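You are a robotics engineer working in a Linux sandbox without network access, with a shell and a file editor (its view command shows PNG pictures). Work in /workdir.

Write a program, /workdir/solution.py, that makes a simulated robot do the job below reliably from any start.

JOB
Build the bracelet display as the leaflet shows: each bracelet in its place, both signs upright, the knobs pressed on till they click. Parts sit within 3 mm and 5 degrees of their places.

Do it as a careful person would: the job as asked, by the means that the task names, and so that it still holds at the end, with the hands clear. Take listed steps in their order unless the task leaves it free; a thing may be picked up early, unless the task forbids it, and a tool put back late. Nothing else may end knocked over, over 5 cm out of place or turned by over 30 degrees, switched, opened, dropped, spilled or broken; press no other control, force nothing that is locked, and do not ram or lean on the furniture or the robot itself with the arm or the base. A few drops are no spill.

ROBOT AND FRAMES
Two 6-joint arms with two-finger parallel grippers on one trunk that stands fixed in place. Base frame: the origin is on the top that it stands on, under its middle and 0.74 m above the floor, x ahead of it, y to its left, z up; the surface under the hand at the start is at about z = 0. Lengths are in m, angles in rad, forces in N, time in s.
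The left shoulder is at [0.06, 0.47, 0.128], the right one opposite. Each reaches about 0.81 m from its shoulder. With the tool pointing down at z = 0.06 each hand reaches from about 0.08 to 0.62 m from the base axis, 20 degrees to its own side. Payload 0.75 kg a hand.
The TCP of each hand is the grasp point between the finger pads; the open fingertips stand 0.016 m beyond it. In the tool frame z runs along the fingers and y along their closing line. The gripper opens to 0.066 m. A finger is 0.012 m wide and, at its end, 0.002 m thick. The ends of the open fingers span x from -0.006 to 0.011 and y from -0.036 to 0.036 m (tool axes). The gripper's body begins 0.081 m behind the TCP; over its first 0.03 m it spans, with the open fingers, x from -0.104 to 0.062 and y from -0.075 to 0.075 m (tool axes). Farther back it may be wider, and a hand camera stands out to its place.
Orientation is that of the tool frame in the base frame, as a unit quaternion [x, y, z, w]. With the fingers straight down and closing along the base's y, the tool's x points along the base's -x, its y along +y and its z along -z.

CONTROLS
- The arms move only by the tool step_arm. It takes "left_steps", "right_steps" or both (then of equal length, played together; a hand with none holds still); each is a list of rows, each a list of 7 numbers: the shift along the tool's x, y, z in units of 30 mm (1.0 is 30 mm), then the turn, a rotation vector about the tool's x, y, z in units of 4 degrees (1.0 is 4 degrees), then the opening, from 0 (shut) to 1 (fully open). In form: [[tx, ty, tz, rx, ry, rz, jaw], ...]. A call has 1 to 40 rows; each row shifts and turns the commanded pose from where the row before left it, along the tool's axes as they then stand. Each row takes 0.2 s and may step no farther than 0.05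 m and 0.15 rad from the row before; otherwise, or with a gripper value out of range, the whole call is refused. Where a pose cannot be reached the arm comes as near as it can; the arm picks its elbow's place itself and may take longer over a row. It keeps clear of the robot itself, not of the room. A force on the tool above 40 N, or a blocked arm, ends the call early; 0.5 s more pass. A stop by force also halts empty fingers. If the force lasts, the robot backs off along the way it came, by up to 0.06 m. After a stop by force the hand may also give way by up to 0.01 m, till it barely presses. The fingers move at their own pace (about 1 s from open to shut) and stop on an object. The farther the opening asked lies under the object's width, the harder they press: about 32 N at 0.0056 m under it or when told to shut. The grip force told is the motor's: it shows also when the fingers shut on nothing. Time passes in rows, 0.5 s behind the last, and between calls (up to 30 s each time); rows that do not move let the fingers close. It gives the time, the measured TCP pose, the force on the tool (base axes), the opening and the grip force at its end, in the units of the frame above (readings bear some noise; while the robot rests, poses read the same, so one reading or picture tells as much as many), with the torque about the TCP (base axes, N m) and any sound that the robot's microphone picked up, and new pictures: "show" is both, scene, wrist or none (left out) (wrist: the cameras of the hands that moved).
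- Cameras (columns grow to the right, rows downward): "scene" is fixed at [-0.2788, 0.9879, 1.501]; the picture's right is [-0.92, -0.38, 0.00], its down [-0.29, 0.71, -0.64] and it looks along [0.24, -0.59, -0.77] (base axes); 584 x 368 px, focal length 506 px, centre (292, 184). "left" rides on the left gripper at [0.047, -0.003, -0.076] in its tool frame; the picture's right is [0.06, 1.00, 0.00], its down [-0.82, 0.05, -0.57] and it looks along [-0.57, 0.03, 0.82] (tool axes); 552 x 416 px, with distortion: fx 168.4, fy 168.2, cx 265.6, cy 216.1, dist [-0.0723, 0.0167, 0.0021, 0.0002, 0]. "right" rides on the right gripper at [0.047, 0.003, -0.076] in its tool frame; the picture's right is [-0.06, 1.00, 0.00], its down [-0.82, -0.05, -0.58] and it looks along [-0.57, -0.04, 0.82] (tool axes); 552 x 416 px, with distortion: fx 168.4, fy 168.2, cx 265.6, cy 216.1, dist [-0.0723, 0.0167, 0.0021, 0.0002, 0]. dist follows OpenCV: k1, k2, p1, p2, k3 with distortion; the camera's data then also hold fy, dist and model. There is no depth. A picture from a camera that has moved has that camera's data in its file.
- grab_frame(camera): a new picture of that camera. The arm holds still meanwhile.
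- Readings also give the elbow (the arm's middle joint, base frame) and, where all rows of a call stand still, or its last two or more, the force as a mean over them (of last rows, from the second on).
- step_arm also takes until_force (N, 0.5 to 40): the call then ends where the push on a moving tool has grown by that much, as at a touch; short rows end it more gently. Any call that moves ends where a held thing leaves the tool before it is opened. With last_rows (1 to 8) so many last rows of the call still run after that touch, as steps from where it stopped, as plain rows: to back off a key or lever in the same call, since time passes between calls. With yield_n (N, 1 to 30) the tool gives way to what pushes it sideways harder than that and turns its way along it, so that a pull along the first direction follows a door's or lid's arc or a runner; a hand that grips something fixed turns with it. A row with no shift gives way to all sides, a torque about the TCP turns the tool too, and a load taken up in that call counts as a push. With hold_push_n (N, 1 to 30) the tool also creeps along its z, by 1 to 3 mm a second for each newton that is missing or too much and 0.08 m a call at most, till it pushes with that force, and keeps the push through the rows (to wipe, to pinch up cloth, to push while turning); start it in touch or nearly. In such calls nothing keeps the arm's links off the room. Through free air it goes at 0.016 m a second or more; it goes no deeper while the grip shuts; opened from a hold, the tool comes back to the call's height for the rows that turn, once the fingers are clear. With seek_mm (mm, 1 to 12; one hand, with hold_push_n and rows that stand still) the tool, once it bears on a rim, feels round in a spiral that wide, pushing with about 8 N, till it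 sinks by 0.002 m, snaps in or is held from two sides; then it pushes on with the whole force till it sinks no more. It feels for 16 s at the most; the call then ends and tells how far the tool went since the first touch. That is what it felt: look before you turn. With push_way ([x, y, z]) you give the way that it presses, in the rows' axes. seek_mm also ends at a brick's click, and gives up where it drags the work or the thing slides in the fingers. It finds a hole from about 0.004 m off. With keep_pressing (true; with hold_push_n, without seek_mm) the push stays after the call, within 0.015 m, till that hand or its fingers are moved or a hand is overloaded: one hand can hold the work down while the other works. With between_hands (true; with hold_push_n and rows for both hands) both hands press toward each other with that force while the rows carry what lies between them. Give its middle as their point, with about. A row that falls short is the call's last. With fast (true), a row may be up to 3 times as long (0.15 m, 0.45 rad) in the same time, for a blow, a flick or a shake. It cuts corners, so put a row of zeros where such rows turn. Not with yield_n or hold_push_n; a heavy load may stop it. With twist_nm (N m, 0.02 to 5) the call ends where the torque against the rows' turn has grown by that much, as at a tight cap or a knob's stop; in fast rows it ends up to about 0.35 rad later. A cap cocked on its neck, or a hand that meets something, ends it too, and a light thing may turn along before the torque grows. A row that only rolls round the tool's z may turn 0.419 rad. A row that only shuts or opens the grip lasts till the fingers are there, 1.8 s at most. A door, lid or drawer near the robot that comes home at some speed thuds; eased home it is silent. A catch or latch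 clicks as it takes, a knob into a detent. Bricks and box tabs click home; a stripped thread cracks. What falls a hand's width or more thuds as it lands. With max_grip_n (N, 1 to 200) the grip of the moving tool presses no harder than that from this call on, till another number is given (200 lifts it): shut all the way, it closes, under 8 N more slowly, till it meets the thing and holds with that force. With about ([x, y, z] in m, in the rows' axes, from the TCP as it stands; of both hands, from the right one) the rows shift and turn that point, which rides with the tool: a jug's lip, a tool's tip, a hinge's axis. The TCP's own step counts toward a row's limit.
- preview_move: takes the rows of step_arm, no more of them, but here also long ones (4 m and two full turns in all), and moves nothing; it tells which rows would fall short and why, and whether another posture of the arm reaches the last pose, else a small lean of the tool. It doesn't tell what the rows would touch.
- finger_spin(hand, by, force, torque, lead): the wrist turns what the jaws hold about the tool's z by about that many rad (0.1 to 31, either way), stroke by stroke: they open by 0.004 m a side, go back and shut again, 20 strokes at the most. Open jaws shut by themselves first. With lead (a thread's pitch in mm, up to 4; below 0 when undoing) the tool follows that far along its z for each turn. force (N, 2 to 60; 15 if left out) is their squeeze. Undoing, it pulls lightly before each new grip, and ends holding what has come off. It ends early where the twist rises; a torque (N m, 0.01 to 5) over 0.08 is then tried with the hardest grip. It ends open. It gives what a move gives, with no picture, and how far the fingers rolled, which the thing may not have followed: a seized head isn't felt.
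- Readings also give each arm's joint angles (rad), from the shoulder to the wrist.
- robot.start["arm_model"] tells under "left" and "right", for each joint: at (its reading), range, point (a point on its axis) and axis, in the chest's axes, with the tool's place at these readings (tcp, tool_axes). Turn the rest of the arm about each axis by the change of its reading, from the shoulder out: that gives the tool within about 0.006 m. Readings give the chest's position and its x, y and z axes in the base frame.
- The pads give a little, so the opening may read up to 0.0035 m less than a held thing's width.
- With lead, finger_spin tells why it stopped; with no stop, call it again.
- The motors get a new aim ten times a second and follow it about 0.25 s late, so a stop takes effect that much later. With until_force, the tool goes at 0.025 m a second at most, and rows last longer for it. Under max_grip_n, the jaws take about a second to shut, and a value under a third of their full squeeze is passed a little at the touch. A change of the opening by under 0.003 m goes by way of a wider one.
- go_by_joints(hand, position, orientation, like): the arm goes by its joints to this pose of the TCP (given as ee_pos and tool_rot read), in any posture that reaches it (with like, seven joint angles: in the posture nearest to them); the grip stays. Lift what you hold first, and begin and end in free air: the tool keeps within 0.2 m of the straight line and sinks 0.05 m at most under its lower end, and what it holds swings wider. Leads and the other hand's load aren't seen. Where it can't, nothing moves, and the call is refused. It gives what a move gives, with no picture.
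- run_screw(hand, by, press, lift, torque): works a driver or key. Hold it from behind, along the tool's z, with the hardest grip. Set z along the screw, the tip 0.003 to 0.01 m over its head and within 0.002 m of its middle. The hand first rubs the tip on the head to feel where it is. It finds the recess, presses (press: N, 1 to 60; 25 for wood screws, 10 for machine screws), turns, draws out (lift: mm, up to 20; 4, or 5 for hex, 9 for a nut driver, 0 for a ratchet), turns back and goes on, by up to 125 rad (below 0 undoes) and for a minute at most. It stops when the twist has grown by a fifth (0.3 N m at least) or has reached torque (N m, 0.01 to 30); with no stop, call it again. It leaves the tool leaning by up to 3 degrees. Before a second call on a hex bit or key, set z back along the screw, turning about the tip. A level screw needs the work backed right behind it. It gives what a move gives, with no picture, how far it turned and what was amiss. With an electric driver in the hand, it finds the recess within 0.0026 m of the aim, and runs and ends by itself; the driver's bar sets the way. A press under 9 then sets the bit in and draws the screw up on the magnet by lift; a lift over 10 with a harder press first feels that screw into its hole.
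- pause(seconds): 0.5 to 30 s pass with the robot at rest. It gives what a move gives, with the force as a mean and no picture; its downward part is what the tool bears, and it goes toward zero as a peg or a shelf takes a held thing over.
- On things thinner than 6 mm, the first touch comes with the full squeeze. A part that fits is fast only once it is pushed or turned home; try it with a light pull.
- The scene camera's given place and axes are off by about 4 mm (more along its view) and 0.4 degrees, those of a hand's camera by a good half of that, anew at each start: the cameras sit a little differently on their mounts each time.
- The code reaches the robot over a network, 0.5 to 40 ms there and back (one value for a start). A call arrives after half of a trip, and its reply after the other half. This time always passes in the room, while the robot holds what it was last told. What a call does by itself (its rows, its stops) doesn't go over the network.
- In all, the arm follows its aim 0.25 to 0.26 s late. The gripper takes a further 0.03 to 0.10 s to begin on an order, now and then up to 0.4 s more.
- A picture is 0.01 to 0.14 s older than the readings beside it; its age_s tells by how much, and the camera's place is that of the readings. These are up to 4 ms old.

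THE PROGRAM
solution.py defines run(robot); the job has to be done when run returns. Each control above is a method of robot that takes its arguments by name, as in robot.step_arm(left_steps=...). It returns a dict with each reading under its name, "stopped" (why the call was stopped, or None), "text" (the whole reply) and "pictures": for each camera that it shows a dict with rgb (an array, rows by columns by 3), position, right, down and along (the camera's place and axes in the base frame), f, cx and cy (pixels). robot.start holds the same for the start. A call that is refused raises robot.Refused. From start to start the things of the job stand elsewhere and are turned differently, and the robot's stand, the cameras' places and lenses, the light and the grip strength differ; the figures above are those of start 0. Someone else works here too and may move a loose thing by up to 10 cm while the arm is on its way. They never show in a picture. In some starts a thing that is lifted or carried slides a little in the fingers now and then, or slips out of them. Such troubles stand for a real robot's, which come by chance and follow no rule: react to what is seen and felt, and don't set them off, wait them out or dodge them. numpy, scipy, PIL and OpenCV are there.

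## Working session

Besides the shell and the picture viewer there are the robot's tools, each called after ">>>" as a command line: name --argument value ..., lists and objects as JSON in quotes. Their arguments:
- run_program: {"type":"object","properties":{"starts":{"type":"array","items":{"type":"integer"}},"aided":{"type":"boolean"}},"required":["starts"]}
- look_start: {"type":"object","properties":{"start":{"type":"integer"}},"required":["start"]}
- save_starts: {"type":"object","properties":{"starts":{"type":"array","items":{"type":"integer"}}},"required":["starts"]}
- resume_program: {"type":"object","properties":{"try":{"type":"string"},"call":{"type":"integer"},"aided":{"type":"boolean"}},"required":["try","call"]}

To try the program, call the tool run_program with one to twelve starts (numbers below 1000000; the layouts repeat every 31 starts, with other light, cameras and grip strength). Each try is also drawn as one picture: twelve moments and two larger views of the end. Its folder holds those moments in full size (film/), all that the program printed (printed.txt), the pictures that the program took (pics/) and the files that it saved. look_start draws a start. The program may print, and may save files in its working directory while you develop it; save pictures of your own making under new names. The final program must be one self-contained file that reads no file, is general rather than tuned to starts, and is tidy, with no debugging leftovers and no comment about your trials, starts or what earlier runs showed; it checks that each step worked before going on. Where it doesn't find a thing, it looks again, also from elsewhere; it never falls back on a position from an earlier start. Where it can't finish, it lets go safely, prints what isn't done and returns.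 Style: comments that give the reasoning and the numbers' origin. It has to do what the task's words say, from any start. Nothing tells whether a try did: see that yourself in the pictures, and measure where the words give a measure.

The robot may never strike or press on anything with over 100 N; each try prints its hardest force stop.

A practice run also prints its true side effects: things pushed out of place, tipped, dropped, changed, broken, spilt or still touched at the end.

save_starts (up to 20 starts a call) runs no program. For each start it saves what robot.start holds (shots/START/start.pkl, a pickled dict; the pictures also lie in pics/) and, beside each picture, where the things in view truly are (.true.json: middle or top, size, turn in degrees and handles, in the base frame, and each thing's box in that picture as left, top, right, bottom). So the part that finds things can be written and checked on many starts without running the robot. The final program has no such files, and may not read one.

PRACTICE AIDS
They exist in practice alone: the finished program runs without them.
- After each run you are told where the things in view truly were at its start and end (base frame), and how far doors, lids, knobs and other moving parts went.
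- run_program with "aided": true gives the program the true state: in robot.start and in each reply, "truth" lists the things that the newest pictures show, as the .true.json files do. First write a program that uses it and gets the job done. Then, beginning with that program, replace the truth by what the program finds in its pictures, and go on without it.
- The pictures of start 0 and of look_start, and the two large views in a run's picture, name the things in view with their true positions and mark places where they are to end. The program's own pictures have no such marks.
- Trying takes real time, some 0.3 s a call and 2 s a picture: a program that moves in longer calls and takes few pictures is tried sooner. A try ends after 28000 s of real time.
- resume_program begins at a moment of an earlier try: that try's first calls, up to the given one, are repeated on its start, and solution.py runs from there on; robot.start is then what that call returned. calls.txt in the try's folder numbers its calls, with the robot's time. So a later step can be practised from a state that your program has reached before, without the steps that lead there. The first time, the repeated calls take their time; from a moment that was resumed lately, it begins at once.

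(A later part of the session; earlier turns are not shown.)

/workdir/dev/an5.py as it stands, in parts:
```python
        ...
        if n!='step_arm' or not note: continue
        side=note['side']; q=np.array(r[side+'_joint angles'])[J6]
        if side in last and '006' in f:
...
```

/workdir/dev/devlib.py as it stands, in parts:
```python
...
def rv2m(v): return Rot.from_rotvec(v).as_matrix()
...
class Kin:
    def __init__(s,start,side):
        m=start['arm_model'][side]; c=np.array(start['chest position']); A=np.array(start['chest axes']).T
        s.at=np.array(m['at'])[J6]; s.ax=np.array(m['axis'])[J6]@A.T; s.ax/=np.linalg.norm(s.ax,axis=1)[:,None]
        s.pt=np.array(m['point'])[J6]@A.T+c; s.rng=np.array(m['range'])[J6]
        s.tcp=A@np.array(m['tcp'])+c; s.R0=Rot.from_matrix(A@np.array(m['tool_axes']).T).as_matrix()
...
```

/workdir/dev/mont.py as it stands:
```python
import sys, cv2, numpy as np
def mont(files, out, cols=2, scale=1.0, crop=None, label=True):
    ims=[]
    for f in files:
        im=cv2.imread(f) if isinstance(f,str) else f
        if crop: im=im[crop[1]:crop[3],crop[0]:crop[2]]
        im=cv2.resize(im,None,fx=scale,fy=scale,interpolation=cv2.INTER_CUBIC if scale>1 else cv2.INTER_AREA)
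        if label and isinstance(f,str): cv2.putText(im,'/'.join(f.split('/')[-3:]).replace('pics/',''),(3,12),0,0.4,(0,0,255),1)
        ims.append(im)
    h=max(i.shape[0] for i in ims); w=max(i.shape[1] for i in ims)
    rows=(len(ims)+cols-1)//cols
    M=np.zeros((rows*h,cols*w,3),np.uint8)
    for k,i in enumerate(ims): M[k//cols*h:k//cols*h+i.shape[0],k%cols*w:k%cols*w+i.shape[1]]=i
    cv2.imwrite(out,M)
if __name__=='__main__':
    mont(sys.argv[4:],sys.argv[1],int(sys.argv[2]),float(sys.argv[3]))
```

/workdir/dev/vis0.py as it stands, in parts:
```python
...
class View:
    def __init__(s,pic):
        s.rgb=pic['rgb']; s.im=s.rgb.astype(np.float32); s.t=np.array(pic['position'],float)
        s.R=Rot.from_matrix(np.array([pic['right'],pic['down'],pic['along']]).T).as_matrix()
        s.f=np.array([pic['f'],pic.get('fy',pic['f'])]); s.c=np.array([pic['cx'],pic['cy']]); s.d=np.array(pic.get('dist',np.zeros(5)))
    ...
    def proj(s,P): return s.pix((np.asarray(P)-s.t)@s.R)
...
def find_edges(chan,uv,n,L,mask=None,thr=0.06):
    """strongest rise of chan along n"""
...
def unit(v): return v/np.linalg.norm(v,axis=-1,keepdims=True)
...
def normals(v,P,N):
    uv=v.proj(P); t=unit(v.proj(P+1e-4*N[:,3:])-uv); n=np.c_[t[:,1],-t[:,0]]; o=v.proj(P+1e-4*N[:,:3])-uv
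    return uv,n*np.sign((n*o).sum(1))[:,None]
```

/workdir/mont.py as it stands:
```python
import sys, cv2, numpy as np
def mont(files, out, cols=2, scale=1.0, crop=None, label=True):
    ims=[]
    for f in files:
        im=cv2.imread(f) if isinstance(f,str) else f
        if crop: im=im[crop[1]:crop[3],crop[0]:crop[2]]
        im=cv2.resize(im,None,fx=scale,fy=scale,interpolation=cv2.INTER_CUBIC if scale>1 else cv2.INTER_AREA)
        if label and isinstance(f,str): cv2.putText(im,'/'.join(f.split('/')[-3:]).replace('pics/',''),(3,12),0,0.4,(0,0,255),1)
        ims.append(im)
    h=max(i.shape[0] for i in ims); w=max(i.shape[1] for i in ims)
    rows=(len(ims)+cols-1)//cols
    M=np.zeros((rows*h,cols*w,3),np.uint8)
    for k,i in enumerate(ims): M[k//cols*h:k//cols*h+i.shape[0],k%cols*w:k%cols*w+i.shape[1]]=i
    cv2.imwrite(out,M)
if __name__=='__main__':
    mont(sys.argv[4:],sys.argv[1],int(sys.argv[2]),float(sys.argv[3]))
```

View /workdir/tmp/a.png

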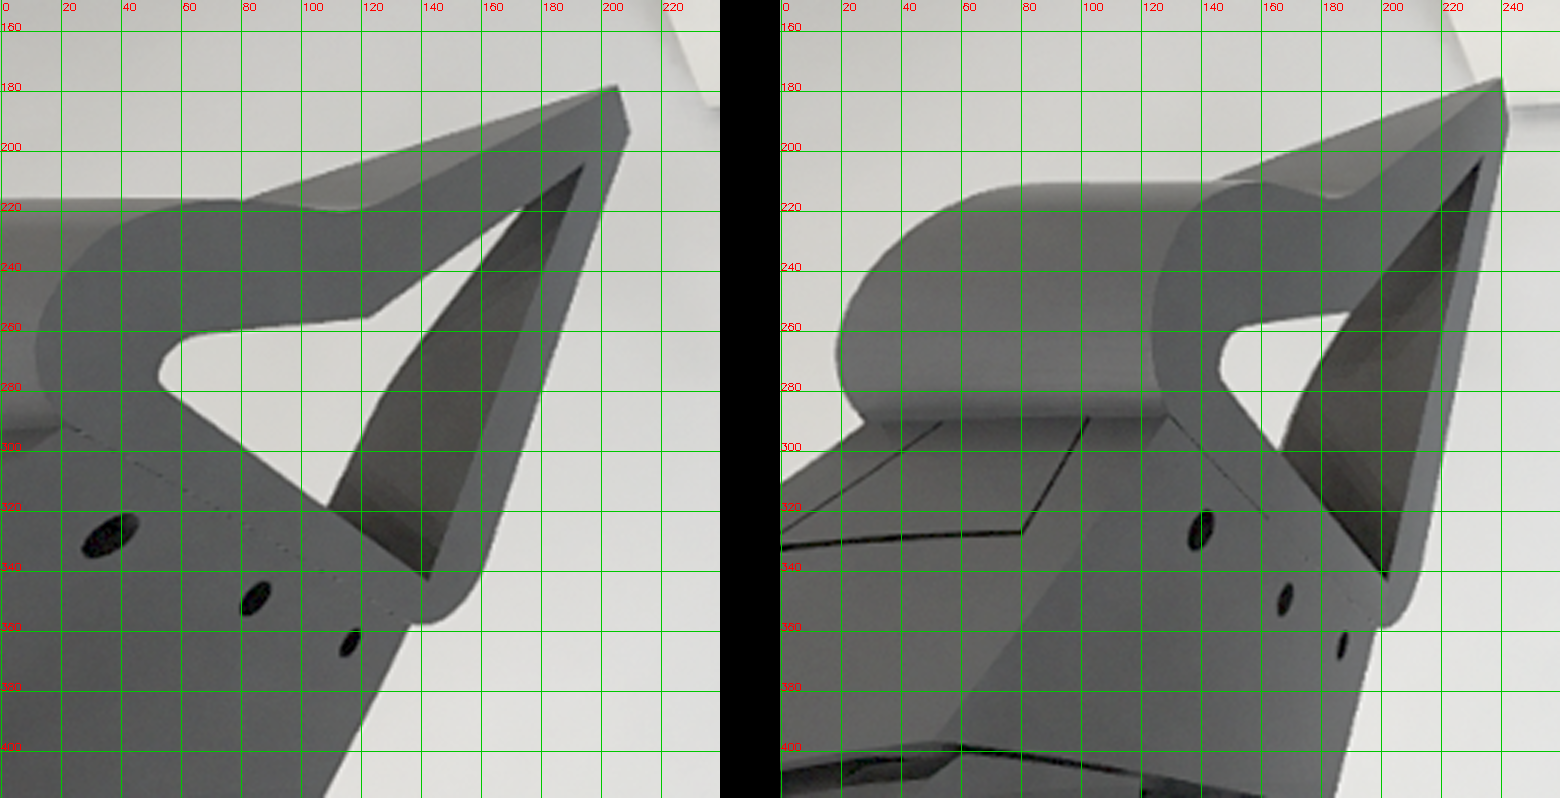

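```bash
cd /workdir; cat > dev/an7.py <<'E'
from vis0 import *
from scipy.optimize import least_squares
import copy
np.set_printoptions(linewidth=200,suppress=True,precision=2)
def nominal(side):
    ts=[];Rs=[]
    for s in range(31):
        st=pickle.load(open(f'shots/{s}/start.pkl','rb')); v=View(st['pictures'][side]); R=Rot.from_quat(st[side+'_tool_rot']).as_matrix()
        ts.append(R.T@(v.t-st[side+'_ee_pos'])); Rs.append(R.T@v.R)
    return np.mean(ts,0),Rot.from_matrix(Rs).mean().as_matrix()
NOM={s:nominal(s) for s in ('left','right')}
print(NOM['left'][0]*1e3,NOM['right'][0]*1e3); print(np.round(NOM['right'][1].T,4).tolist(),np.round(NOM['left'][1].T,4).tolist())
def tv(pic,side,x):
    v=View(pic) if isinstance(pic,dict) else copy.copy(pic); v.t=NOM[side][0]+x[:3]; v.R=rv2m(x[3:])@NOM[side][1]; return v
log=pickle.load(open('runs/007_start1/log.pkl','rb'))
rs=[r for n,k,r,_ in log[1:] if 'right' in r.get('pictures',{})][:5]; print([r['right_grip_width'] for r in rs])
V=dict(A=((205.5,178),(240,175.5)),B=((209.5,194),(242.5,191)),C=((163,332),(213.5,333)),D=((140,358),(200,358.5)),E=((136,358),(198.5,358)),F=((107,416),(184,416)),H=((65,216),(155,210)),I=((12,268),(123,265)),w0=((194,205),(233,202)),w2=((62,262),(153,259)),w3=((53,275),(146,272)),w4=((142.5,343),(201.5,343)),k=((118,220),(185,215)),n=((21,291),(130,288)))
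def tri(x):
    vs=[tv(rs[i]['pictures']['right'],'right',x) for i in (0,2)]; ws=[rs[i]['right_grip_width'] for i in (0,2)]
    for k,uv in V.items():
        r=least_squares(lambda P:np.concatenate([v.proj(P*[1,-1,1]-[0,w/2,0])-u for v,w,u in zip(vs,ws,uv)]),[0,0,0.]); print(k,r.x*1e3,abs(r.fun).max().round(1))
tri(np.zeros(6))
E
python3 dev/an7.py
```

```text
[ 46.93  -2.85 -75.51] [ 46.97   2.87 -75.33]
[[-0.0599, 0.9982, 0.0005], [-0.817, -0.0487, -0.5746], [-0.5736, -0.0348, 0.8184]] [[0.0602, 0.9982, -0.0003], [-0.817, 0.0491, -0.5746], [-0.5736, 0.0348, 0.8184]]
[0.0659, 0.0459, 0.026, 0.0131, 0.0]
A [12.52  0.68 14.81] 0.1
B [ 2.97  0.43 13.85] 0.5
C [-22.22   7.8  -50.71] 0.3
D [-16.68   8.46 -60.08] 0.3
E [-13.91   7.88 -60.7 ] 0.6
F [-15.05   8.38 -71.92] 0.6
H [ 31.31   6.23 -49.18] 0.2
I [ 27.3    8.26 -58.76] 0.5
w0 [ 6.02  2.72 -3.73] 0.4
w2 [ 23.89   6.93 -54.77] 0.3
w3 [ 22.43   7.97 -56.68] 0.5
w4 [-13.82   8.08 -56.79] 0.5
k [ 23.05   7.11 -39.11] 0.7
n [ 23.65   7.83 -60.65] 0.1
```

```bash
cd /workdir; cat > dev/an8.py <<'E'
from an7 import *
import glob
from mont import mont
sh=np.array([-4,0,1.4])
LINES=np.array([[[2,1.0,10],[-21,7.5,-47]],[[11.5,.6,14.7],[4,.5,13.9]],[[13,1.6,12],[20,16,-25]],[[-14,8,-62],[-15,8.3,-70]],[[31.3,8,-49.2],[31.3,16,-49.2]],[[18,8,-56.7],[-3,8,-56.8]]],float)+sh
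LINES*=1e-3
OUT=np.array([[-1,0,0.],[0,0,1],[1,0,0],[-1,0,0],[1,0,1],[0,0,1]])
NS=[14,4,10,6,4,6]
def pts(L,w):
    P=[];N=[]
    for sg in (-1,1):
        for (a,b),o,n in zip(L,OUT,NS):
            t=np.linspace(0,1,n)[:,None]; P.append((a+t*(b-a)+[0,w/2,0])*[1,sg,1]); N.append(np.tile(np.r_[o,unit(b-a)*[1,sg,1]],(n,1)))
    return np.vstack(P),np.vstack(N)
groups=[]
for s in range(31):
    st=pickle.load(open(f'shots/{s}/start.pkl','rb'))
    for side in ('left','right'):
        g=dict(side=side,vs=[(View(st['pictures'][side]),.066)],x=np.zeros(6),s=s)
        if s==1 and side=='right': g['vs']+=[(View(r['pictures']['right']),r['right_grip_width']) for r in rs[:4]]*6
        groups.append(g)
def assoc(g,L,rad):
    g['obs']=[]
    for v,w in g['vs']:
        u=tv(v,g['side'],g['x']); P,N=pts(L,w); uv,n=normals(u,P,N); e,ok=find_edges(np.log(v.im.mean(2)+60),uv,n,rad,None,.12); g['obs'].append((e,n,ok))
def res(g,L,x): return np.concatenate([((tv(v,g['side'],x).proj(pts(L,w)[0])-e)*n).sum(1)[ok] for (v,w),(e,n,ok) in zip(g['vs'],g['obs'])])
PR=np.array([.002]*3+[.0035]*3)
L=LINES.copy()
for rad in (16,12,8,5,3,3,2.5):
    A=np.eye(36)/.002**2; b=(L-LINES).ravel()/.002**2; keep=[]; fs=max(.3,rad/8)
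    for g in groups:
        assoc(g,L,rad); r=least_squares(lambda x:np.r_[res(g,L,x),x/PR*.25],g['x'],loss='cauchy',f_scale=fs,x_scale=.001); g['x']=r.x
        r=res(g,L,g['x']); Jx=np.array([(res(g,L,g['x']+1e-6*e)-r)/1e-6 for e in np.eye(6)]).T; Jg=np.array([(res(g,L+1e-6*e.reshape(6,2,3),g['x'])-r)/1e-6 for e in np.eye(36)]).T
        w=1/(1+(r/fs)**2)/.25**2; H=np.linalg.inv(Jx.T@(w[:,None]*Jx)+np.diag(PR**-2)); B=Jx.T@(w[:,None]*Jg); c=Jx.T@(w*r)+g['x']/PR**2
        A+=Jg.T@(w[:,None]*Jg)-B.T@H@B; b+=Jg.T@(w*r)-B.T@H@c; keep.append((H,B,c)); g['m']=np.median(abs(r)); g['n']=(abs(r)<.5).sum(); g['sd']=np.sqrt(np.diag(H))
    d=-np.linalg.solve(A,b); L=L+d.reshape(6,2,3)
    for g,(H,B,c) in zip(groups,keep): g['x']=g['x']-H@(c+B@d)
    print(rad,np.median([g['m'] for g in groups]),np.percentile([g['n'] for g in groups],[0,10,50]))
print(np.round(L*1e3,2).tolist()); X=np.array([g['x'] for g in groups])*1e3; print(X.mean(0),X.std(0),groups[0]['sd']*1e3)
for g in groups:
    if g['s'] in (0,1,2,4): print(g['s'],g['side'],g['x']*1e3,g['n'])
E
python3 dev/an8.py | tail -18
```

```text
n [ 23.65   7.83 -60.65] 0.1
16 0.9578009289282692 [ 5.   8.  22.5]
12 0.27970846555442963 [38.  45.1 57. ]
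8 0.20745151105951676 [37. 44. 51.]
5 0.14341271974550285 [33.  40.1 47. ]
3 0.12761581944923572 [39. 44. 49.]
3 0.17074899265062765 [41.  45.  51.5]
2.5 0.1090250028607033 [43.  48.1 55. ]
[[[-2.34, 0.33, 11.3], [-23.07, 6.11, -45.24]], [[3.22, -2.39, 12.51], [-0.56, -0.19, 15.24]], [[9.27, 3.43, 13.13], [16.47, 18.01, -21.69]], [[-18.28, 7.72, -61.11], [-19.27, 8.1, -69.91]], [[27.11, 6.75, -47.47], [25.34, 10.08, -44.19]], [[14.53, 3.93, -56.75], [-7.47, 5.2, -56.29]]]
[ 0.08  0.02  0.03 -1.43  0.03 -0.18] [1.86 1.36 2.04 2.22 2.4  3.39] [0.04 0.12 0.04 0.88 0.8  1.06]
0 left [ 0.11 -0.47 -0.3  -0.82  1.87 -2.25] 56
0 right [ 0.72 -0.76 -1.56  1.62 -1.16 -0.09] 61
1 left [ 1.09  0.57  0.96 -0.54 -1.64  3.23] 53
1 right [-4.15  0.75  1.73 -0.85  0.97  7.55] 1454
2 left [ 2.11  2.9   1.26 -2.79  0.33 -8.21] 61
2 right [-1.7  -0.05  2.92 -3.01 -4.25  1.84] 55
4 left [ 0.07 -1.08 -0.65 -1.77  0.76 11.42] 51
4 right [ 1.56 -2.63 -1.12 -2.54  2.34 -1.31] 49
```

```bash
cd /workdir; cat >> dev/an8.py <<'E'
ims=[]
for g in (groups[3],groups[8]):
    v,w=g['vs'][0]; u=tv(v,g['side'],g['x']); im=cv2.resize((255*(v.rgb[:,:,::-1]/255.)**.5).astype(np.uint8),None,fx=3,fy=3,interpolation=cv2.INTER_CUBIC)
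    P,N=pts(L,w); uv,n=normals(u,P,N)
    for a,b in zip(uv,n): cv2.line(im,tuple((a*3+1).round().astype(int)),tuple(((a+3*b)*3+1).round().astype(int)),(0,0,255))
    ims.append(im[480:])
mont(ims,'tmp/a.png',1,1)
E
python3 dev/an8.py >/dev/null
```

```text
(no output)
```

View /workdir/tmp/a.png

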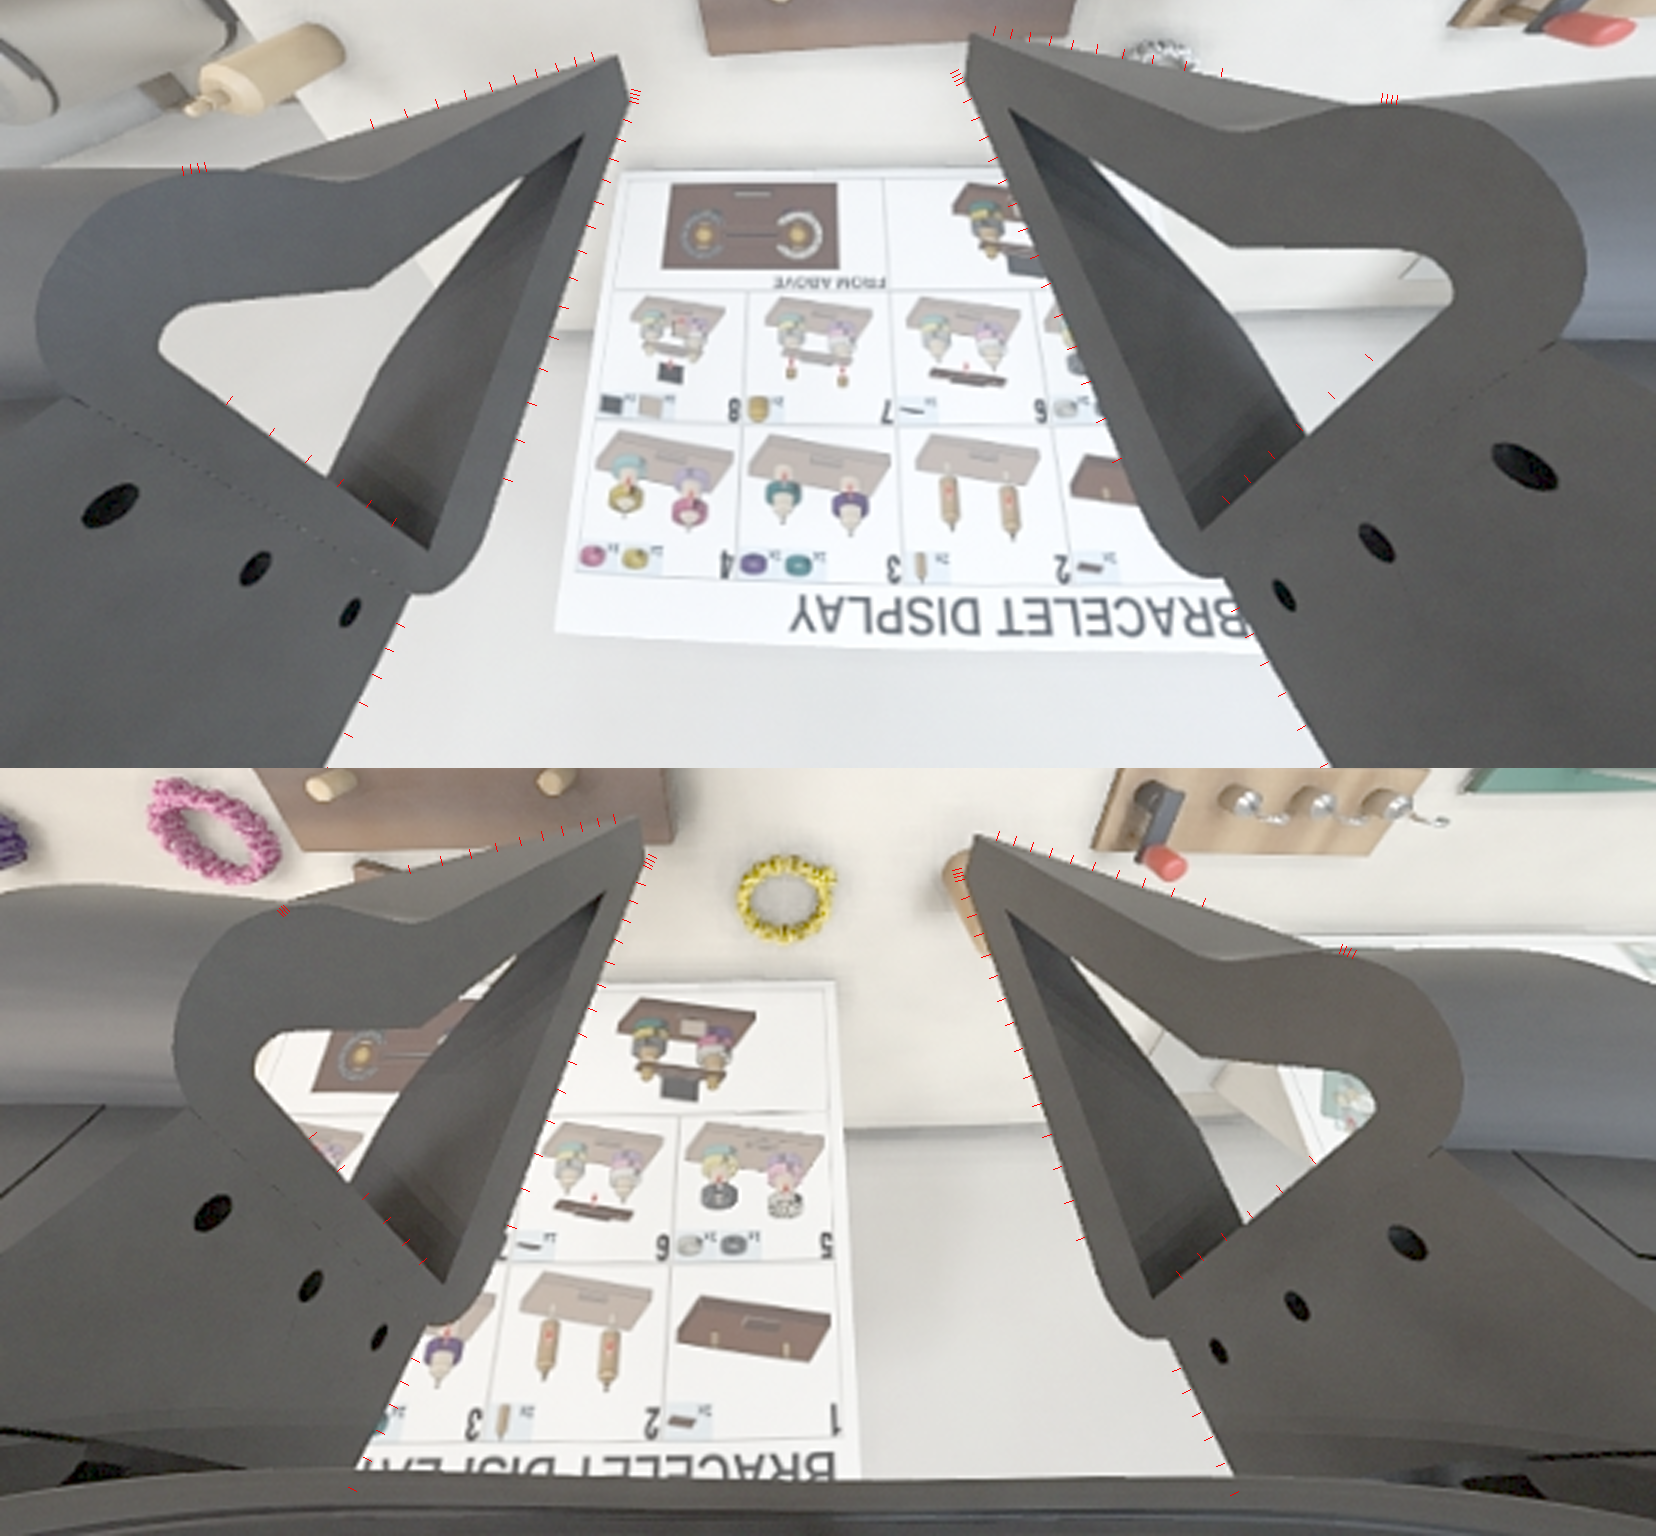

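```bash
cd /workdir; cat > dev/an8.py <<'E'
from an7 import *
from mont import mont
sh=np.array([-4.1,0.75*0,1.7])
L1=np.array([[[2,.9,11],[-21,7.5,-47]],[[11.5,.6,14.7],[4,.5,13.9]],[[13.5,2.2,11.5],[21,17,-22]],[[-14,8,-62],[-14.7,8.3,-68]],[[21,8,-56.7],[10,8,-56.8]],[[30,7.5,-55],[31.5,7,-51.5]],[[17,7.3,-42],[22.5,7,-51.5]]],float)+sh
L1=L1[:5]
LINES=np.concatenate([L1*[1,-1,1]+[0,.75,0],L1+[0,.75,0]])*1e-3; SG=np.repeat([-1,1],5)
OUT=np.tile(np.array([[-1,0,0.],[0,0,1],[1,0,0],[-1,0,0],[0,0,1]]),(2,1)); NS=[14,5,10,6,6]*2
IDX=np.repeat(np.arange(10),NS); TT=np.concatenate([np.linspace(0,1,n) for n in NS])[:,None]
def pts(L,w):
    a=L[IDX,0]; b=L[IDX,1]; return a+TT*(b-a)+np.outer(SG[IDX],[0,w/2,0]),np.c_[OUT[IDX],unit(b-a)]
groups=[]
for s in range(31):
    st=pickle.load(open(f'shots/{s}/start.pkl','rb'))
    for side in ('left','right'):
        g=dict(side=side,vs=[(View(st['pictures'][side]),.066)],x=np.zeros(6),s=s)
        if s==1 and side=='right': g['vs']+=[(View(r['pictures']['right']),r['right_grip_width']) for r in rs[:4]]*4
        groups.append(g)
def assoc(g,L,rad):
    g['obs']=[]
    for v,w in g['vs']:
        u=tv(v,g['side'],g['x']); P,N=pts(L,w); uv,n=normals(u,P,N); e,ok=find_edges(np.log(v.im.mean(2)+60),uv,n,rad,None,.12); g['obs'].append((v.ray(e),ok))
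def res(g,L,x):
    o=[]
    for (v,w),(ray,ok) in zip(g['vs'],g['obs']):
        u=tv(v,g['side'],x); P,N=pts(L,w); m=np.cross(P-u.t,N[:,3:])@u.R; o.append((168*(m*ray).sum(1)/np.hypot(m[:,0],m[:,1]))[ok])
    return np.concatenate(o)
PR=np.array([.002]*3+[.003]*3)
L=LINES.copy(); M=L.size
for it,rad in enumerate((16,12,8,6,5,4,3,3,2.5)):
    A=np.eye(M)/.001**2; b=(L-LINES).ravel()/.001**2; keep=[]; fs=max(.3,rad/6)
    for g in groups:
        assoc(g,L,rad); r=least_squares(lambda x:np.r_[res(g,L,x),x/PR*fs*.5],g['x'],loss='cauchy',f_scale=fs,x_scale=.001); g['x']=r.x
        r=res(g,L,g['x']); Jx=np.array([(res(g,L,g['x']+1e-6*e)-r)/1e-6 for e in np.eye(6)]).T; Jg=np.array([(res(g,L+1e-6*e.reshape(L.shape),g['x'])-r)/1e-6 for e in np.eye(M)]).T
        w=1/(1+(r/fs)**2)/(2*fs)**2; H=np.linalg.inv(Jx.T@(w[:,None]*Jx)+np.diag(PR**-2)); B=Jx.T@(w[:,None]*Jg); c=Jx.T@(w*r)+g['x']/PR**2
        A+=Jg.T@(w[:,None]*Jg)-B.T@H@B; b+=Jg.T@(w*r)-B.T@H@c; keep.append((H,B,c)); g['m']=np.median(abs(r)); g['n']=(abs(r)<.5).sum(); g['sd']=np.sqrt(np.diag(H))
    if it==0: continue
    d=-np.linalg.solve(A,b); L=L+d.reshape(L.shape)
    for g,(H,B,c) in zip(groups,keep): g['x']=g['x']-H@(c+B@d)
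    print(rad,np.median([g['m'] for g in groups]),np.percentile([g['n'] for g in groups],[0,10,50]),len(IDX))
for l in np.round(L*1e3,2).tolist(): print(l)
X=np.array([g['x'] for g in groups])*1e3; print(X.mean(0),X.std(0),groups[0]['sd']*1e3)
for g in groups:
    if g['s'] in (0,1,2,4): print(g['s'],g['side'],g['x']*1e3,g['n'])
E
python3 dev/an8.py | tail -27
```

```text
12 0.37908496772314487 [22.  42.1 50. ] 82
8 0.147947405515562 [28.  63.1 74. ] 82
6 0.13093624095635745 [35.  66.  75.5] 82
5 0.12440214867542362 [36.  66.1 75. ] 82
4 0.11456667284891782 [37.  67.  75.5] 82
3 0.11153440706889126 [39. 67. 76.] 82
3 0.11006366399681253 [42.  67.1 76. ] 82
2.5 0.10616316923368939 [41.  67.  76.5] 82
[[-1.94, 0.14, 12.61], [-23.82, -5.99, -45.86]]
[[7.42, 0.33, 16.22], [-0.1, 0.49, 15.72]]
[[9.24, -2.36, 13.57], [15.98, -17.08, -20.12]]
[[-18.53, -7.38, -60.3], [-18.53, -7.35, -66.3]]
[[16.9, -6.83, -55.25], [5.9, -6.91, -55.22]]
[[-1.98, 0.45, 12.53], [-23.54, 6.54, -46.05]]
[[7.45, 0.33, 16.35], [-0.05, 0.03, 15.56]]
[[9.21, 3.41, 13.36], [15.99, 18.15, -20.31]]
[[-18.4, 8.09, -60.3], [-18.5, 8.14, -66.31]]
[[16.9, 8.17, -55.05], [5.9, 8.13, -55.05]]
[-0.06  0.42  0.09 -0.06  0.02 -0.17] [1.88 1.39 2.13 1.76 1.75 1.72] [0.12 0.21 0.09 1.59 2.02 1.97]
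0 left [-0.01 -0.02 -0.52  1.05  1.89 -1.65] 73
0 right [ 0.58 -0.5  -1.65  2.64 -0.3  -1.61] 81
1 left [ 0.88  0.67  0.87 -0.26 -1.41  0.07] 69
1 right [-4.32  1.03  1.99  0.37  0.41  5.95] 1293
2 left [ 1.96  3.75  1.21 -0.54  0.64 -3.64] 79
2 right [-1.95  0.25  3.17 -1.32 -2.69  0.52] 76
4 left [-0.21 -1.37 -0.82 -2.53  0.05  3.86] 68
4 right [ 1.46 -2.26 -0.17  0.13 -1.1  -1.66] 72
```

```bash
cd /workdir
mkdir -p src; cat > src/10_core.py <<'E'
import cv2
import numpy as np
from scipy.optimize import least_squares
from scipy.spatial import cKDTree
from scipy.spatial.transform import Rotation

cv2.setNumThreads(1)
MM = 0.001
DEG = np.pi / 180
UP = np.array([0.0, 0.0, 1.0])


# ------------------------------------------------------------------ poses (4 x 4 matrices)

def unit(v):
    return v / np.maximum(np.linalg.norm(v, axis=-1, keepdims=True), 1e-12)


def wrap(angle):
    return (angle + np.pi) % (2 * np.pi) - np.pi


def turn(axis, angle):
    """Pose(s) turned about x, y or z (axis 0, 1, 2)."""
    angle = np.asarray(angle, float)
    pose = np.zeros(angle.shape + (4, 4))
    i, j = (axis + 1) % 3, (axis + 2) % 3
    pose[..., axis, axis] = pose[..., 3, 3] = 1
    pose[..., i, i] = pose[..., j, j] = np.cos(angle)
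    pose[..., j, i] = np.sin(angle)
    pose[..., i, j] = -np.sin(angle)
    return pose


def shift(x=0.0, y=0.0, z=0.0):
    pose = np.eye(4)
    pose[:3, 3] = x, y, z
    return pose


def inverse(pose):
    return np.linalg.inv(pose)


def apply(pose, points):
    return points @ np.swapaxes(pose[..., :3, :3], -1, -2) + (pose[..., None, :3, 3] if pose.ndim > 2 else pose[:3, 3])


def nudged(pose, step):
    """The pose shifted by step[:3] and turned about its own origin by step[3:], in outer axes."""
    out = pose.copy()
    out[:3, 3] += step[:3]
    out[:3, :3] = Rotation.from_rotvec(step[3:]).as_matrix() @ pose[:3, :3]
    return out


def difference(a, b):
    """The step with which nudged(b, step) is a."""
    return np.r_[a[:3, 3] - b[:3, 3], Rotation.from_matrix(a[:3, :3] @ b[:3, :3].T).as_rotvec()]


def heading(pose):
    return np.arctan2(pose[1, 0], pose[0, 0])


def tilt(pose):
    return np.arccos(np.clip(pose[2, 2], -1, 1))


def flat(x, y, yaw=0.0, z=0.0):
    return shift(x, y, z) @ turn(2, yaw)


def hand_pose(position, yaw=0.0, lean=0.0, roll=0.0):
    """Fingers down; with a lean they point ahead, towards the yaw, with the camera behind them."""
    return shift(*position) @ turn(2, yaw) @ turn(1, np.pi - lean) @ turn(0, roll)


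# ------------------------------------------------------------------ shapes (lists of convex pieces)

def box(x, y, z):
    return np.array([(a, b, c) for a in x for b in y for c in z]) * MM


def lathe(profile, sides=32):
    """A convex body of revolution from (radius, height) pairs in mm."""
    a = np.arange(sides) * 2 * np.pi / sides
    return np.vstack([np.c_[r * np.cos(a), r * np.sin(a), np.full(sides, z)] for r, z in profile]) * MM


def hoop(profile, count=20):
    """A ring with this convex section, cut into convex segments."""
    rim = lathe(profile, count).reshape(len(profile), count, 3)
    return [np.vstack([rim[:, k - 1], rim[:, k]]) for k in range(count)]


def rounded_box(x, y, z, radius):
    ball = unit(np.array([(a, b, c) for a in (0, 1, 2) for b in (0, 1, 2) for c in (0, 1, 2)][1:], float))
    signs = box((-1, 1), (-1, 1), (-1, 1)) / MM
    return np.vstack([corner + (ball - 1) * sign * radius * MM for corner, sign in zip(box(x, y, z), signs)])


# One finger in tool axes (mm), y counted outwards from its tip; triangulated from hand-camera pictures.
FINGER = [np.array(p) * MM for p in (
    [(-1, 0, 16), (8.5, 0, 16), (9.3, 3, 14), (-1, 3, 14), (20, 6, -38), (20, 26, -38), (-26, 7, -50), (-26, 27, -50)],
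    [(x, y, z) for y in (7, 28) for x, z in ((20, -38), (28, -48), (25, -59), (20, -81), (-19, -81), (-22, -59), (-26, -50))])]
# Straight edges of a finger's outline: two ends (mm), and the way to the background.
FINGER_EDGES = [((-1.9, 0.15, 12.5), (-23.6, 6.3, -46.0), (-1, 0, 0)), ((7.5, 0, 16.2), (0, -0.2, 15.6), (0, 0, 1)),
                ((9.3, 2.9, 13.4), (16.05, 17.6, -20.3), (1, 0, 0)), ((-18.4, 7.75, -60.4), (-18.45, 7.75, -66.4), (-1, 0, 0)),
                ((16.95, 7.5, -55.2), (5.95, 7.5, -55.2), (0, 0, 1))]
# Rail, housing on the far side, camera and wrist: the task's figures, split up as the pictures show them.
PALM = [box((-28, 28), (-75, 75), (-115, -81)), box((-122, -55), (-26, 26), (-150, -83)),
        box((35, 62), (-15, 15), (-100, -72)), box((-40, 35), (-35, 35), (-200, -115))]
TIP = np.array([3.7, 0, 16]) * MM      # middle of the fingertips
FULL_OPENING = 66 * MM


def fingers(opening):
    return [(piece + [0, opening / 2, 0]) * [1, side, 1] for side in (-1, 1) for piece in FINGER]


# ------------------------------------------------------------------ pictures

def sample(image, pixels):
    pixels = pixels.astype(np.float32)
    return cv2.remap(image, pixels[..., 0], pixels[..., 1], cv2.INTER_CUBIC, borderMode=cv2.BORDER_REPLICATE)


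class View:
    """A picture with its lens and its camera's pose (x right, y down, z along the view)."""

    def __init__(self, picture, arm=None):
        self.rgb = np.asarray(picture["rgb"])
        self.focal = np.array([picture["f"], picture.get("fy", picture["f"])])
        self.centre = np.array([picture["cx"], picture["cy"]])
        self.dist = np.array(picture.get("dist", np.zeros(5)), float)
        self.pose = shift(*picture["position"])
        self.pose[:3, :3] = Rotation.from_matrix(np.c_[picture["right"], picture["down"], picture["along"]]).as_matrix()
        self.arm = arm
        if arm:
            self.joints, self.opening = arm.joints.copy(), arm.opening

    def update(self):
        """Take the camera's pose from the arm's calibration, and mask the fingers."""
        self.tool = self.arm.tool(self.joints)
        self.pose = self.tool @ self.arm.mount
        self.hidden = cv2.dilate(self.mask(fingers(self.opening), self.tool), np.ones((5, 5), np.uint8))
        self.hidden[-30:] = 1      # the palm may show along the lower border
        return self

    def project(self, points):
        p = (points - self.pose[:3, 3]) @ self.pose[:3, :3]
        # Points far outside the picture, or behind the camera, are held at three focal lengths.
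        z = np.maximum(p[..., 2], np.hypot(p[..., 0], p[..., 1]) / 3 + 1e-9)
        x, y = p[..., 0] / z, p[..., 1] / z
        r2 = x * x + y * y
        k1, k2, p1, p2, k3 = self.dist
        a = 1 + r2 * (k1 + r2 * (k2 + r2 * k3))
        return np.stack([x * a + 2 * p1 * x * y + p2 * (r2 + 2 * x * x),
                         y * a + 2 * p2 * x * y + p1 * (r2 + 2 * y * y)], -1) * self.focal + self.centre

    def inside(self, pixels, margin=3):
        height, width = self.rgb.shape[:2]
        return ((pixels >= margin) & (pixels <= [width - 1 - margin, height - 1 - margin])).all(-1)

    def read(self, image, pixels):
        height, width = self.rgb.shape[:2]
        at = np.clip(np.rint(pixels).astype(int), 0, [width - 1, height - 1])
        return image[at[..., 1], at[..., 0]]

    def rims(self, pieces, pose, spacing):
        """For each piece, points round its silhouette (about so many pixels apart), and the rim's direction there."""
        eye = apply(inverse(pose), self.pose[:3, 3])
        for piece in pieces:
            rays = piece - eye
            ahead = np.clip(eye, piece.min(0), piece.max(0)) - eye
            ahead = unit(ahead if ahead.any() else rays.mean(0))
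            a = unit(np.cross(ahead, [0.27, 0.53, 0.8]))
            plane = rays @ np.c_[a, np.cross(ahead, a)] / np.maximum(rays @ ahead, 1e-4)[:, None]
            corners = cv2.convexHull(plane.astype(np.float32), returnPoints=False)[:, 0]
            corners = np.r_[corners, corners[0]]
            arc = np.r_[0, np.cumsum(np.linalg.norm(np.diff(unit(rays[corners]), axis=0), axis=1) + 1e-9)]
            at = arc if spacing is None else np.linspace(0, arc[-1], max(8, int(arc[-1] * self.focal[0] / spacing)), endpoint=False)
            if spacing is None:
                at = np.sort(np.r_[arc[:-1], np.arange(0, arc[-1], 0.08)])
            edge = np.clip(np.searchsorted(arc, at, side="right") - 1, 0, len(arc) - 2)
            along = np.diff(piece[corners], axis=0)[edge]
            points = piece[corners[edge]] + along * ((at - arc[edge]) / np.diff(arc)[edge])[:, None]
            yield apply(pose, points), unit(along) @ pose[:3, :3].T

    def mask(self, pieces, pose):
        mask = np.zeros(self.rgb.shape[:2], np.uint8)
        for points, _ in self.rims(pieces, pose, None):
            if ((points - self.pose[:3, 3]) @ self.pose[:3, 2]).max() > 0:
                cv2.fillPoly(mask, [np.rint(self.project(points) * 8).astype(np.int32)], 1, shift=3)
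        return mask

    def outline(self, pieces, pose, spacing=3):
        """Points on the outline of all pieces together: in space, in the picture, and the outward normals."""
        points, along = (np.vstack(a) for a in zip(*self.rims(pieces, pose, spacing)))
        pixels = self.project(points)
        normals = unit(self.project(points + 1e-4 * along) - pixels)[:, ::-1] * [1, -1]
        keep = self.inside(pixels)
        if len(pieces) > 1:
            keep &= self.read(self.mask(pieces, pose), pixels + 1.8 * normals) == 0
        return points[keep], pixels[keep], normals[keep]


def find_edges(image, pixels, normals, reach, rate):
    """Along each normal, the offset of the best edge within the reach (pixels), and its strength.

    rate(inner, outer) judges an edge by the image's values on its two sides.
    """
    steps = np.arange(-reach - 2.5, reach + 2.6, 0.5)
    values = sample(image, pixels[:, None] + steps[:, None] * normals[:, None]).reshape(len(pixels), len(steps), -1)
    slope = np.linalg.norm(values[:, 6:-2] - values[:, 2:-6], axis=2)
    peak = (slope[:, 1:-1] >= slope[:, 2:]) & (slope[:, 1:-1] > slope[:, :-2])
    strength = slope[:, 1:-1] * peak * rate(values[:, 1:-9], values[:, 9:-1])
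    steps = steps[5:-5]
    best = np.argmax(strength * (1 - 0.5 * np.abs(steps) / reach), axis=1)
    rows = np.arange(len(pixels))
    before, at, after = (slope[rows, best + k] for k in range(3))
    fine = 0.25 * (before - after) / np.minimum(before - 2 * at + after, -1e-6)
    return steps[best] + np.clip(fine, -0.5, 0.5), strength[rows, best]
E
cat > src/30_arm.py <<'E'


# ------------------------------------------------------------------ an arm

class Interrupted(Exception):
    """A move ended early: by force, or because the held thing left the fingers."""


class Arm:
    """Kinematics and motion. Joint angles are as the motors read them; poses are the true ones."""

    JOINTS = [0, 1, 3, 4, 5, 6]      # the third of the seven listed joints does not move

    def __init__(self, robot, side):
        self.robot, self.side = robot, side
        start = robot.start
        model = start["arm_model"][side]
        points = np.array(model["point"])
        self.shoulder = points[1] + start["chest position"]
        upper = points[3] - points[1]
        self.upper, self.fore = np.linalg.norm(upper), np.linalg.norm(points[5] - points[3])
        self.hand = np.linalg.norm(model["tcp"] - points[5])
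        self.sign = np.where([1, 0, 0, 1, 0, 1], np.sign(model["axis"][0][2]), 1.0)      # the left arm is mirrored
        waist = self.sign[0] * model["at"][0]
        self.crook = np.arctan2(upper[:2] @ [np.cos(waist), np.sin(waist)], upper[2]) - model["at"][1]
        self.limits = np.array(model["range"])[self.JOINTS]
        self.offsets = np.zeros(6)      # true angles less read ones; calibration finds them
        self.take(start)
        # The task's figures for the camera's mount; calibration refines it.
        self.given_mount = shift(47 * MM, 2.9 * MM * self.sign[0], -75.4 * MM)
        self.given_mount[:3, :3] = Rotation.from_matrix(np.array(
            [[-0.06, -0.817, -0.5736], [0.9982, -0.049, -0.0348], [0, -0.5746, 0.8184]])
            * np.outer([1, self.sign[0], 1], [self.sign[0], 1, 1])).as_matrix()
        self.mount = self.given_mount
        self.command = self.joints.copy()
        self.command_known = False
        self.way = np.ones(6)           # which way each joint was last driven
        self.learnt = np.zeros((2, 6))  # what the lag has beyond the usual, for each way
        self.jaw = 1.0

    def take(self, reply):
        self.reply = reply
        self.joints = np.array(reply[self.side + "_joint angles"])[self.JOINTS]
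        self.opening = reply[self.side + "_grip_width"]

    def forward(self, angles):
        q = np.moveaxis(angles * self.sign, -1, 0)
        return (shift(*self.shoulder) @ turn(2, q[0]) @ turn(1, q[1] + self.crook) @ shift(z=self.upper)
                @ turn(1, q[2] - self.crook) @ shift(z=self.fore)
                @ turn(2, q[3]) @ turn(1, q[4]) @ turn(2, q[5]) @ shift(z=self.hand))

    def tool(self, joints=None):
        return self.forward((self.joints if joints is None else joints) + self.offsets)

    def solve(self, pose):
        """Joints (elbow up) for the pose(s), and the room left to the nearest limit in rad; below 0: out of reach."""
        wrist = pose[..., :3, 3] - self.hand * pose[..., :3, 2] - self.shoulder
        waist, radius = np.arctan2(wrist[..., 1], wrist[..., 0]), np.hypot(wrist[..., 0], wrist[..., 1])
        cosine = ((wrist ** 2).sum(-1) - self.upper ** 2 - self.fore ** 2) / (2 * self.upper * self.fore)
        bend = np.arccos(np.clip(cosine, -1, 1))
        rise = np.arctan2(radius, wrist[..., 2]) - np.arctan2(self.fore * np.sin(bend), self.upper + self.fore * np.cos(bend))
        rest = turn(1, -rise - bend) @ turn(2, -waist) @ pose
        joints = self.sign * np.stack([waist, rise - self.crook, bend + self.crook, np.arctan2(rest[..., 1, 2], rest[..., 0, 2]),
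                                       np.arccos(np.clip(rest[..., 2, 2], -1, 1)), np.arctan2(rest[..., 2, 1], -rest[..., 2, 0])], -1)
        joints = joints - self.offsets
        room = np.minimum(joints - self.limits[:, 0], self.limits[:, 1] - joints).min(-1) - 0.06      # 0.06: the largest lag
        # A nearly straight elbow or wrist turns small moves into wide swings.
        room = np.minimum(room, np.minimum(np.where(cosine < 1, bend, 1 - cosine) - 0.3, joints[..., 4] - 0.3))
        return joints, np.minimum(room, 1.9 - np.abs(joints[..., 3]))

    def lag(self, joints, way):
        """How far a command has to lead the joints that are driven this way: sag and friction, as measured in free air."""
        radius = self.upper * np.sin(joints[1] + self.crook) + self.fore * np.sin(joints[1] + joints[2])
        sag = np.array([0, -49 * radius, -5, 0, 0, 0])
        friction = np.array([3, 11 + 17 * radius, 9, 3, 3, 3.5])
        return (sag + way * friction) / 1000 + np.where(way > 0, *self.learnt)

    def rows_to(self, command):
        """The rows that take the commanded pose to these joint angles."""
        rows, last = [], self.forward(self.command)
        step = difference(self.forward(command), last)
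        count = int(max(np.linalg.norm(step[:3]) / 0.045, np.abs(command - self.command).sum() / 0.3, np.linalg.norm(step[3:]) / 0.135)) + 1
        for pose in self.forward(np.linspace(self.command, command, count + 1)[1:]):
            row = difference(inverse(last) @ pose, np.eye(4)) / np.repeat([0.03, 4 * DEG], 3)
            rows.append([*map(float, row), float(self.jaw)])
            last = pose
        self.command = command
        return rows

    def send(self, rows, **options):
        for first in range(0, len(rows), 40):
            last_part = first + 40 >= len(rows)
            self.take(self.robot.step_arm(**{self.side + "_steps": rows[first:first + 40]}, **(options if last_part else {})))
            if self.reply["stopped"] or "short" in self.reply["text"]:
                self.lose_command()
                raise Interrupted(self.reply["stopped"] or "a pose was not reached")

    def lose_command(self):
        """The robot has moved the commanded pose by itself: guess it, until anchor() sets it anew."""
        self.command = self.joints + (self.lag(self.joints, self.way) + self.lag(self.joints, -self.way)) / 2
        self.command_known = False

    def anchor(self):
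        """Rows are relative; go_by_joints is absolute, so it makes the commanded pose known. Free air only."""
        if not self.command_known:
            pose = self.forward(self.command)
            try:
                self.take(self.robot.go_by_joints(hand=self.side, position=pose[:3, 3].tolist(), like=np.insert(self.command, 2, 0).tolist(),
                                                  orientation=Rotation.from_matrix(pose[:3, :3]).as_quat().tolist()))
                self.command_known = not self.reply["stopped"]
            except self.robot.Refused:
                pass

    def follow(self, path, still=0, **options):
        """Drive through these joint angles, each joint led by its lag."""
        rows, last = [], self.joints
        for joints in path:
            moving = np.abs(joints - last) > 0.0015      # one encoder count
            self.way = np.where(moving, np.sign(joints - last), self.way)
            last = np.where(moving, joints, last)
            rows += self.rows_to(joints + self.lag(joints, self.way))
        self.send(rows + [[0.0] * 6 + [float(self.jaw)]] * still, **options)

    def line(self, pose, step=0.02, start=None):
        """Joints along the straight line to the pose."""
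        start = self.tool() if start is None else start
        way = difference(pose, start)
        count = int(max(np.linalg.norm(way[:3]) / step, np.linalg.norm(way[3:]) / 0.12)) + 1
        joints, room = self.solve(np.array([nudged(start, way * k / count) for k in range(1, count + 1)]))
        if room.min() < -0.05 or np.abs(np.diff(joints, axis=0)).max(initial=0) > 1:
            raise Interrupted("a pose is out of reach")
        return joints

    def learn(self, goal, gain):
        """What is left to the goal in free air is lag that wasn't allowed for."""
        rows = (self.way < 0).astype(int), np.arange(6)
        self.learnt[rows] = np.clip(self.learnt[rows] + gain * (goal - self.joints), -0.02, 0.02)

    def settle(self, pose, point=TIP, within=1.0 * MM, height=1.5 * MM, tries=8):
        """Come to rest in free air with this point of the tool at its place; gives the error left."""
        goal = self.solve(pose)[0]
        for attempt in range(tries + 1):
            error = apply(self.tool(), point) - apply(pose, point)
            askew = np.linalg.norm(difference(self.tool(), pose)[3:])
            if attempt == tries or (np.hypot(*error[:2]) < within and abs(error[2]) < height and askew < 0.7 * DEG):
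                return error
            if attempt:
                self.learn(goal, 0.6)
            self.follow([goal])

    def grip(self, opening, still=1, **options):
        self.jaw = np.clip(opening / FULL_OPENING, 0, 1)
        self.send([[0.0] * 6 + [float(self.jaw)]] * still, **options)

    def look(self):
        return View(self.robot.grab_frame(camera=self.side)["pictures"][self.side], self).update()
E
cat > build.py <<'E'
import glob,sys
src=''.join(open(f).read() for f in sorted(glob.glob('/workdir/src/*.py')))
open('/workdir/dev/prog.py','w').write(src)
if len(sys.argv)>1:
    open('/workdir/solution.py','w').write(src+(''.join(open(f).read() for f in sys.argv[1:]) if sys.argv[1]!='final' else ''))
E
cat > dev/logtail.py <<'E'


import pickle as _pickle, time as _time
class Logged:
    """dev only: records every call (without pixels; they are in pics/)"""
    def __init__(s, robot):
        s.r = robot; s.start = robot.start; s.Refused = robot.Refused; s.f = open('log.pkl', 'wb'); s.n = 0; s.put('start', {}, robot.start)
    def put(s, n, k, r):
        r = dict(r); r['pictures'] = {c: dict(p, rgb=cv2.imencode('.png', p['rgb'])[1]) for c, p in r.get('pictures', {}).items()}
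        _pickle.dump((n, k, r), s.f); s.f.flush()
    def note(s, name, **k): _pickle.dump(('note', name, k), s.f)
    def __getattr__(s, n):
        def f(**k):
            try: r = getattr(s.r, n)(**k)
            except s.Refused as e:
                _pickle.dump(('refused', k, str(e)), s.f); raise
            s.n += 1; s.put(n, k, r); return r
        return f
_out = open('out.txt', 'w', buffering=1)
def say(*a): print(*a, file=_out)
np.set_printoptions(linewidth=200, suppress=True, precision=2)
E
cat > dev/e1.py <<'E'
def run(robot):
    rb=Logged(robot); R=Arm(rb,'right'); L=Arm(rb,'left'); R.anchor(); L.anchor(); say(R.command_known)
    L.follow([L.solve(hand_pose([.25,.3,.25]))[0]])
    rng=np.random.default_rng(0)
    for k in range(22):
        while True:
            p=rng.uniform([.3,-.17,.11],[.42,0,.17]); T=hand_pose(p,rng.uniform(0,60)*DEG,rng.uniform(10,30)*DEG)
            if R.solve(shift(z=.03)@T)[1]>0: break
        g=R.solve(shift(z=.03)@T)[0]; R.follow([g]); R.learn(g,.3); o=[]
        for TT in (shift(z=.03)@T,T):
            g=R.solve(TT)[0]
            if TT is T: R.follow(R.line(T,.008)); R.learn(g,.3)
            for i in range(5):
                e=apply(R.tool(),TIP)-apply(TT,TIP); rb.note('it',g=g,q=R.joints,way=R.way,cmd=R.command,i=i)
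                o.append('%.1f/%+.1f'%(np.hypot(*e[:2])*1e3,e[2]*1e3))
                if i==4: break
                if i: R.learn(g,.6)
                R.follow([g])
            o.append('|')
        say(' '.join(o),R.learnt.ravel().round(3)*1e3)
E
python3 build.py dev/logtail.py dev/e1.py; python3 - <<'E'
import sys; sys.path.insert(0,'dev')
from prog import *
import pickle,types
np.set_printoptions(linewidth=200, suppress=True, precision=3)
for s in (0,6):
  st=pickle.load(open(f'shots/{s}/start.pkl','rb'))
  for side in ('left','right'):
    A=Arm(types.SimpleNamespace(start=st),side); T=A.tool(); v=View(st['pictures'][side],A); g=v.pose.copy(); v.update()
    print((T[:3,3]-st[side+'_ee_pos'])*1e3,A.solve(T)[0]-A.joints,difference(v.pose,g)*1e3,A.upper,A.fore,A.hand,A.crook)
im=v.rgb[:,:,::-1].copy(); im[v.hidden>0,2]=150
for u,n in zip(*v.outline([rounded_box((-60,60),(-115,115),(0,20),3.5)],flat(.39,-.3))[1:]): cv2.line(im,tuple(u.astype(int)),tuple((u+4*n).astype(int)),(0,255,0))
cv2.imwrite('tmp/a.png',im)
E
```

```text
[-0.243  0.155 -0.176] [ 0. -0.  0.  0. -0.  0.] [-1.042  0.872 -0.278  0.216  1.779 -2.762] 0.3058391407259705 0.3000933854652581 0.19982081973608257 0.19569692453548715
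[ 0.223 -0.174 -0.642] [ 0.  0. -0.  0.  0.  0.] [-0.32   0.566 -0.668 -1.318  0.316 -1.786] 0.30583776745196134 0.29998991649720497 0.19981626560417945 0.19588038118496906
[0.098 0.261 0.188] [ 0.  0. -0.  0.  0.  0.] [ 0.748 -0.321  0.026 -0.015 -0.271  0.226] 0.3059330318876992 0.29999319992293155 0.19971827657978627 0.1958500762150489
[-0.243 -0.028  0.187] [-0. -0.  0.  0.  0. -0.] [ 0.144 -0.48  -0.034  0.127  0.34   0.796] 0.30585823513516847 0.2999652813243559 0.1998104101392117 0.19598967558419744
```

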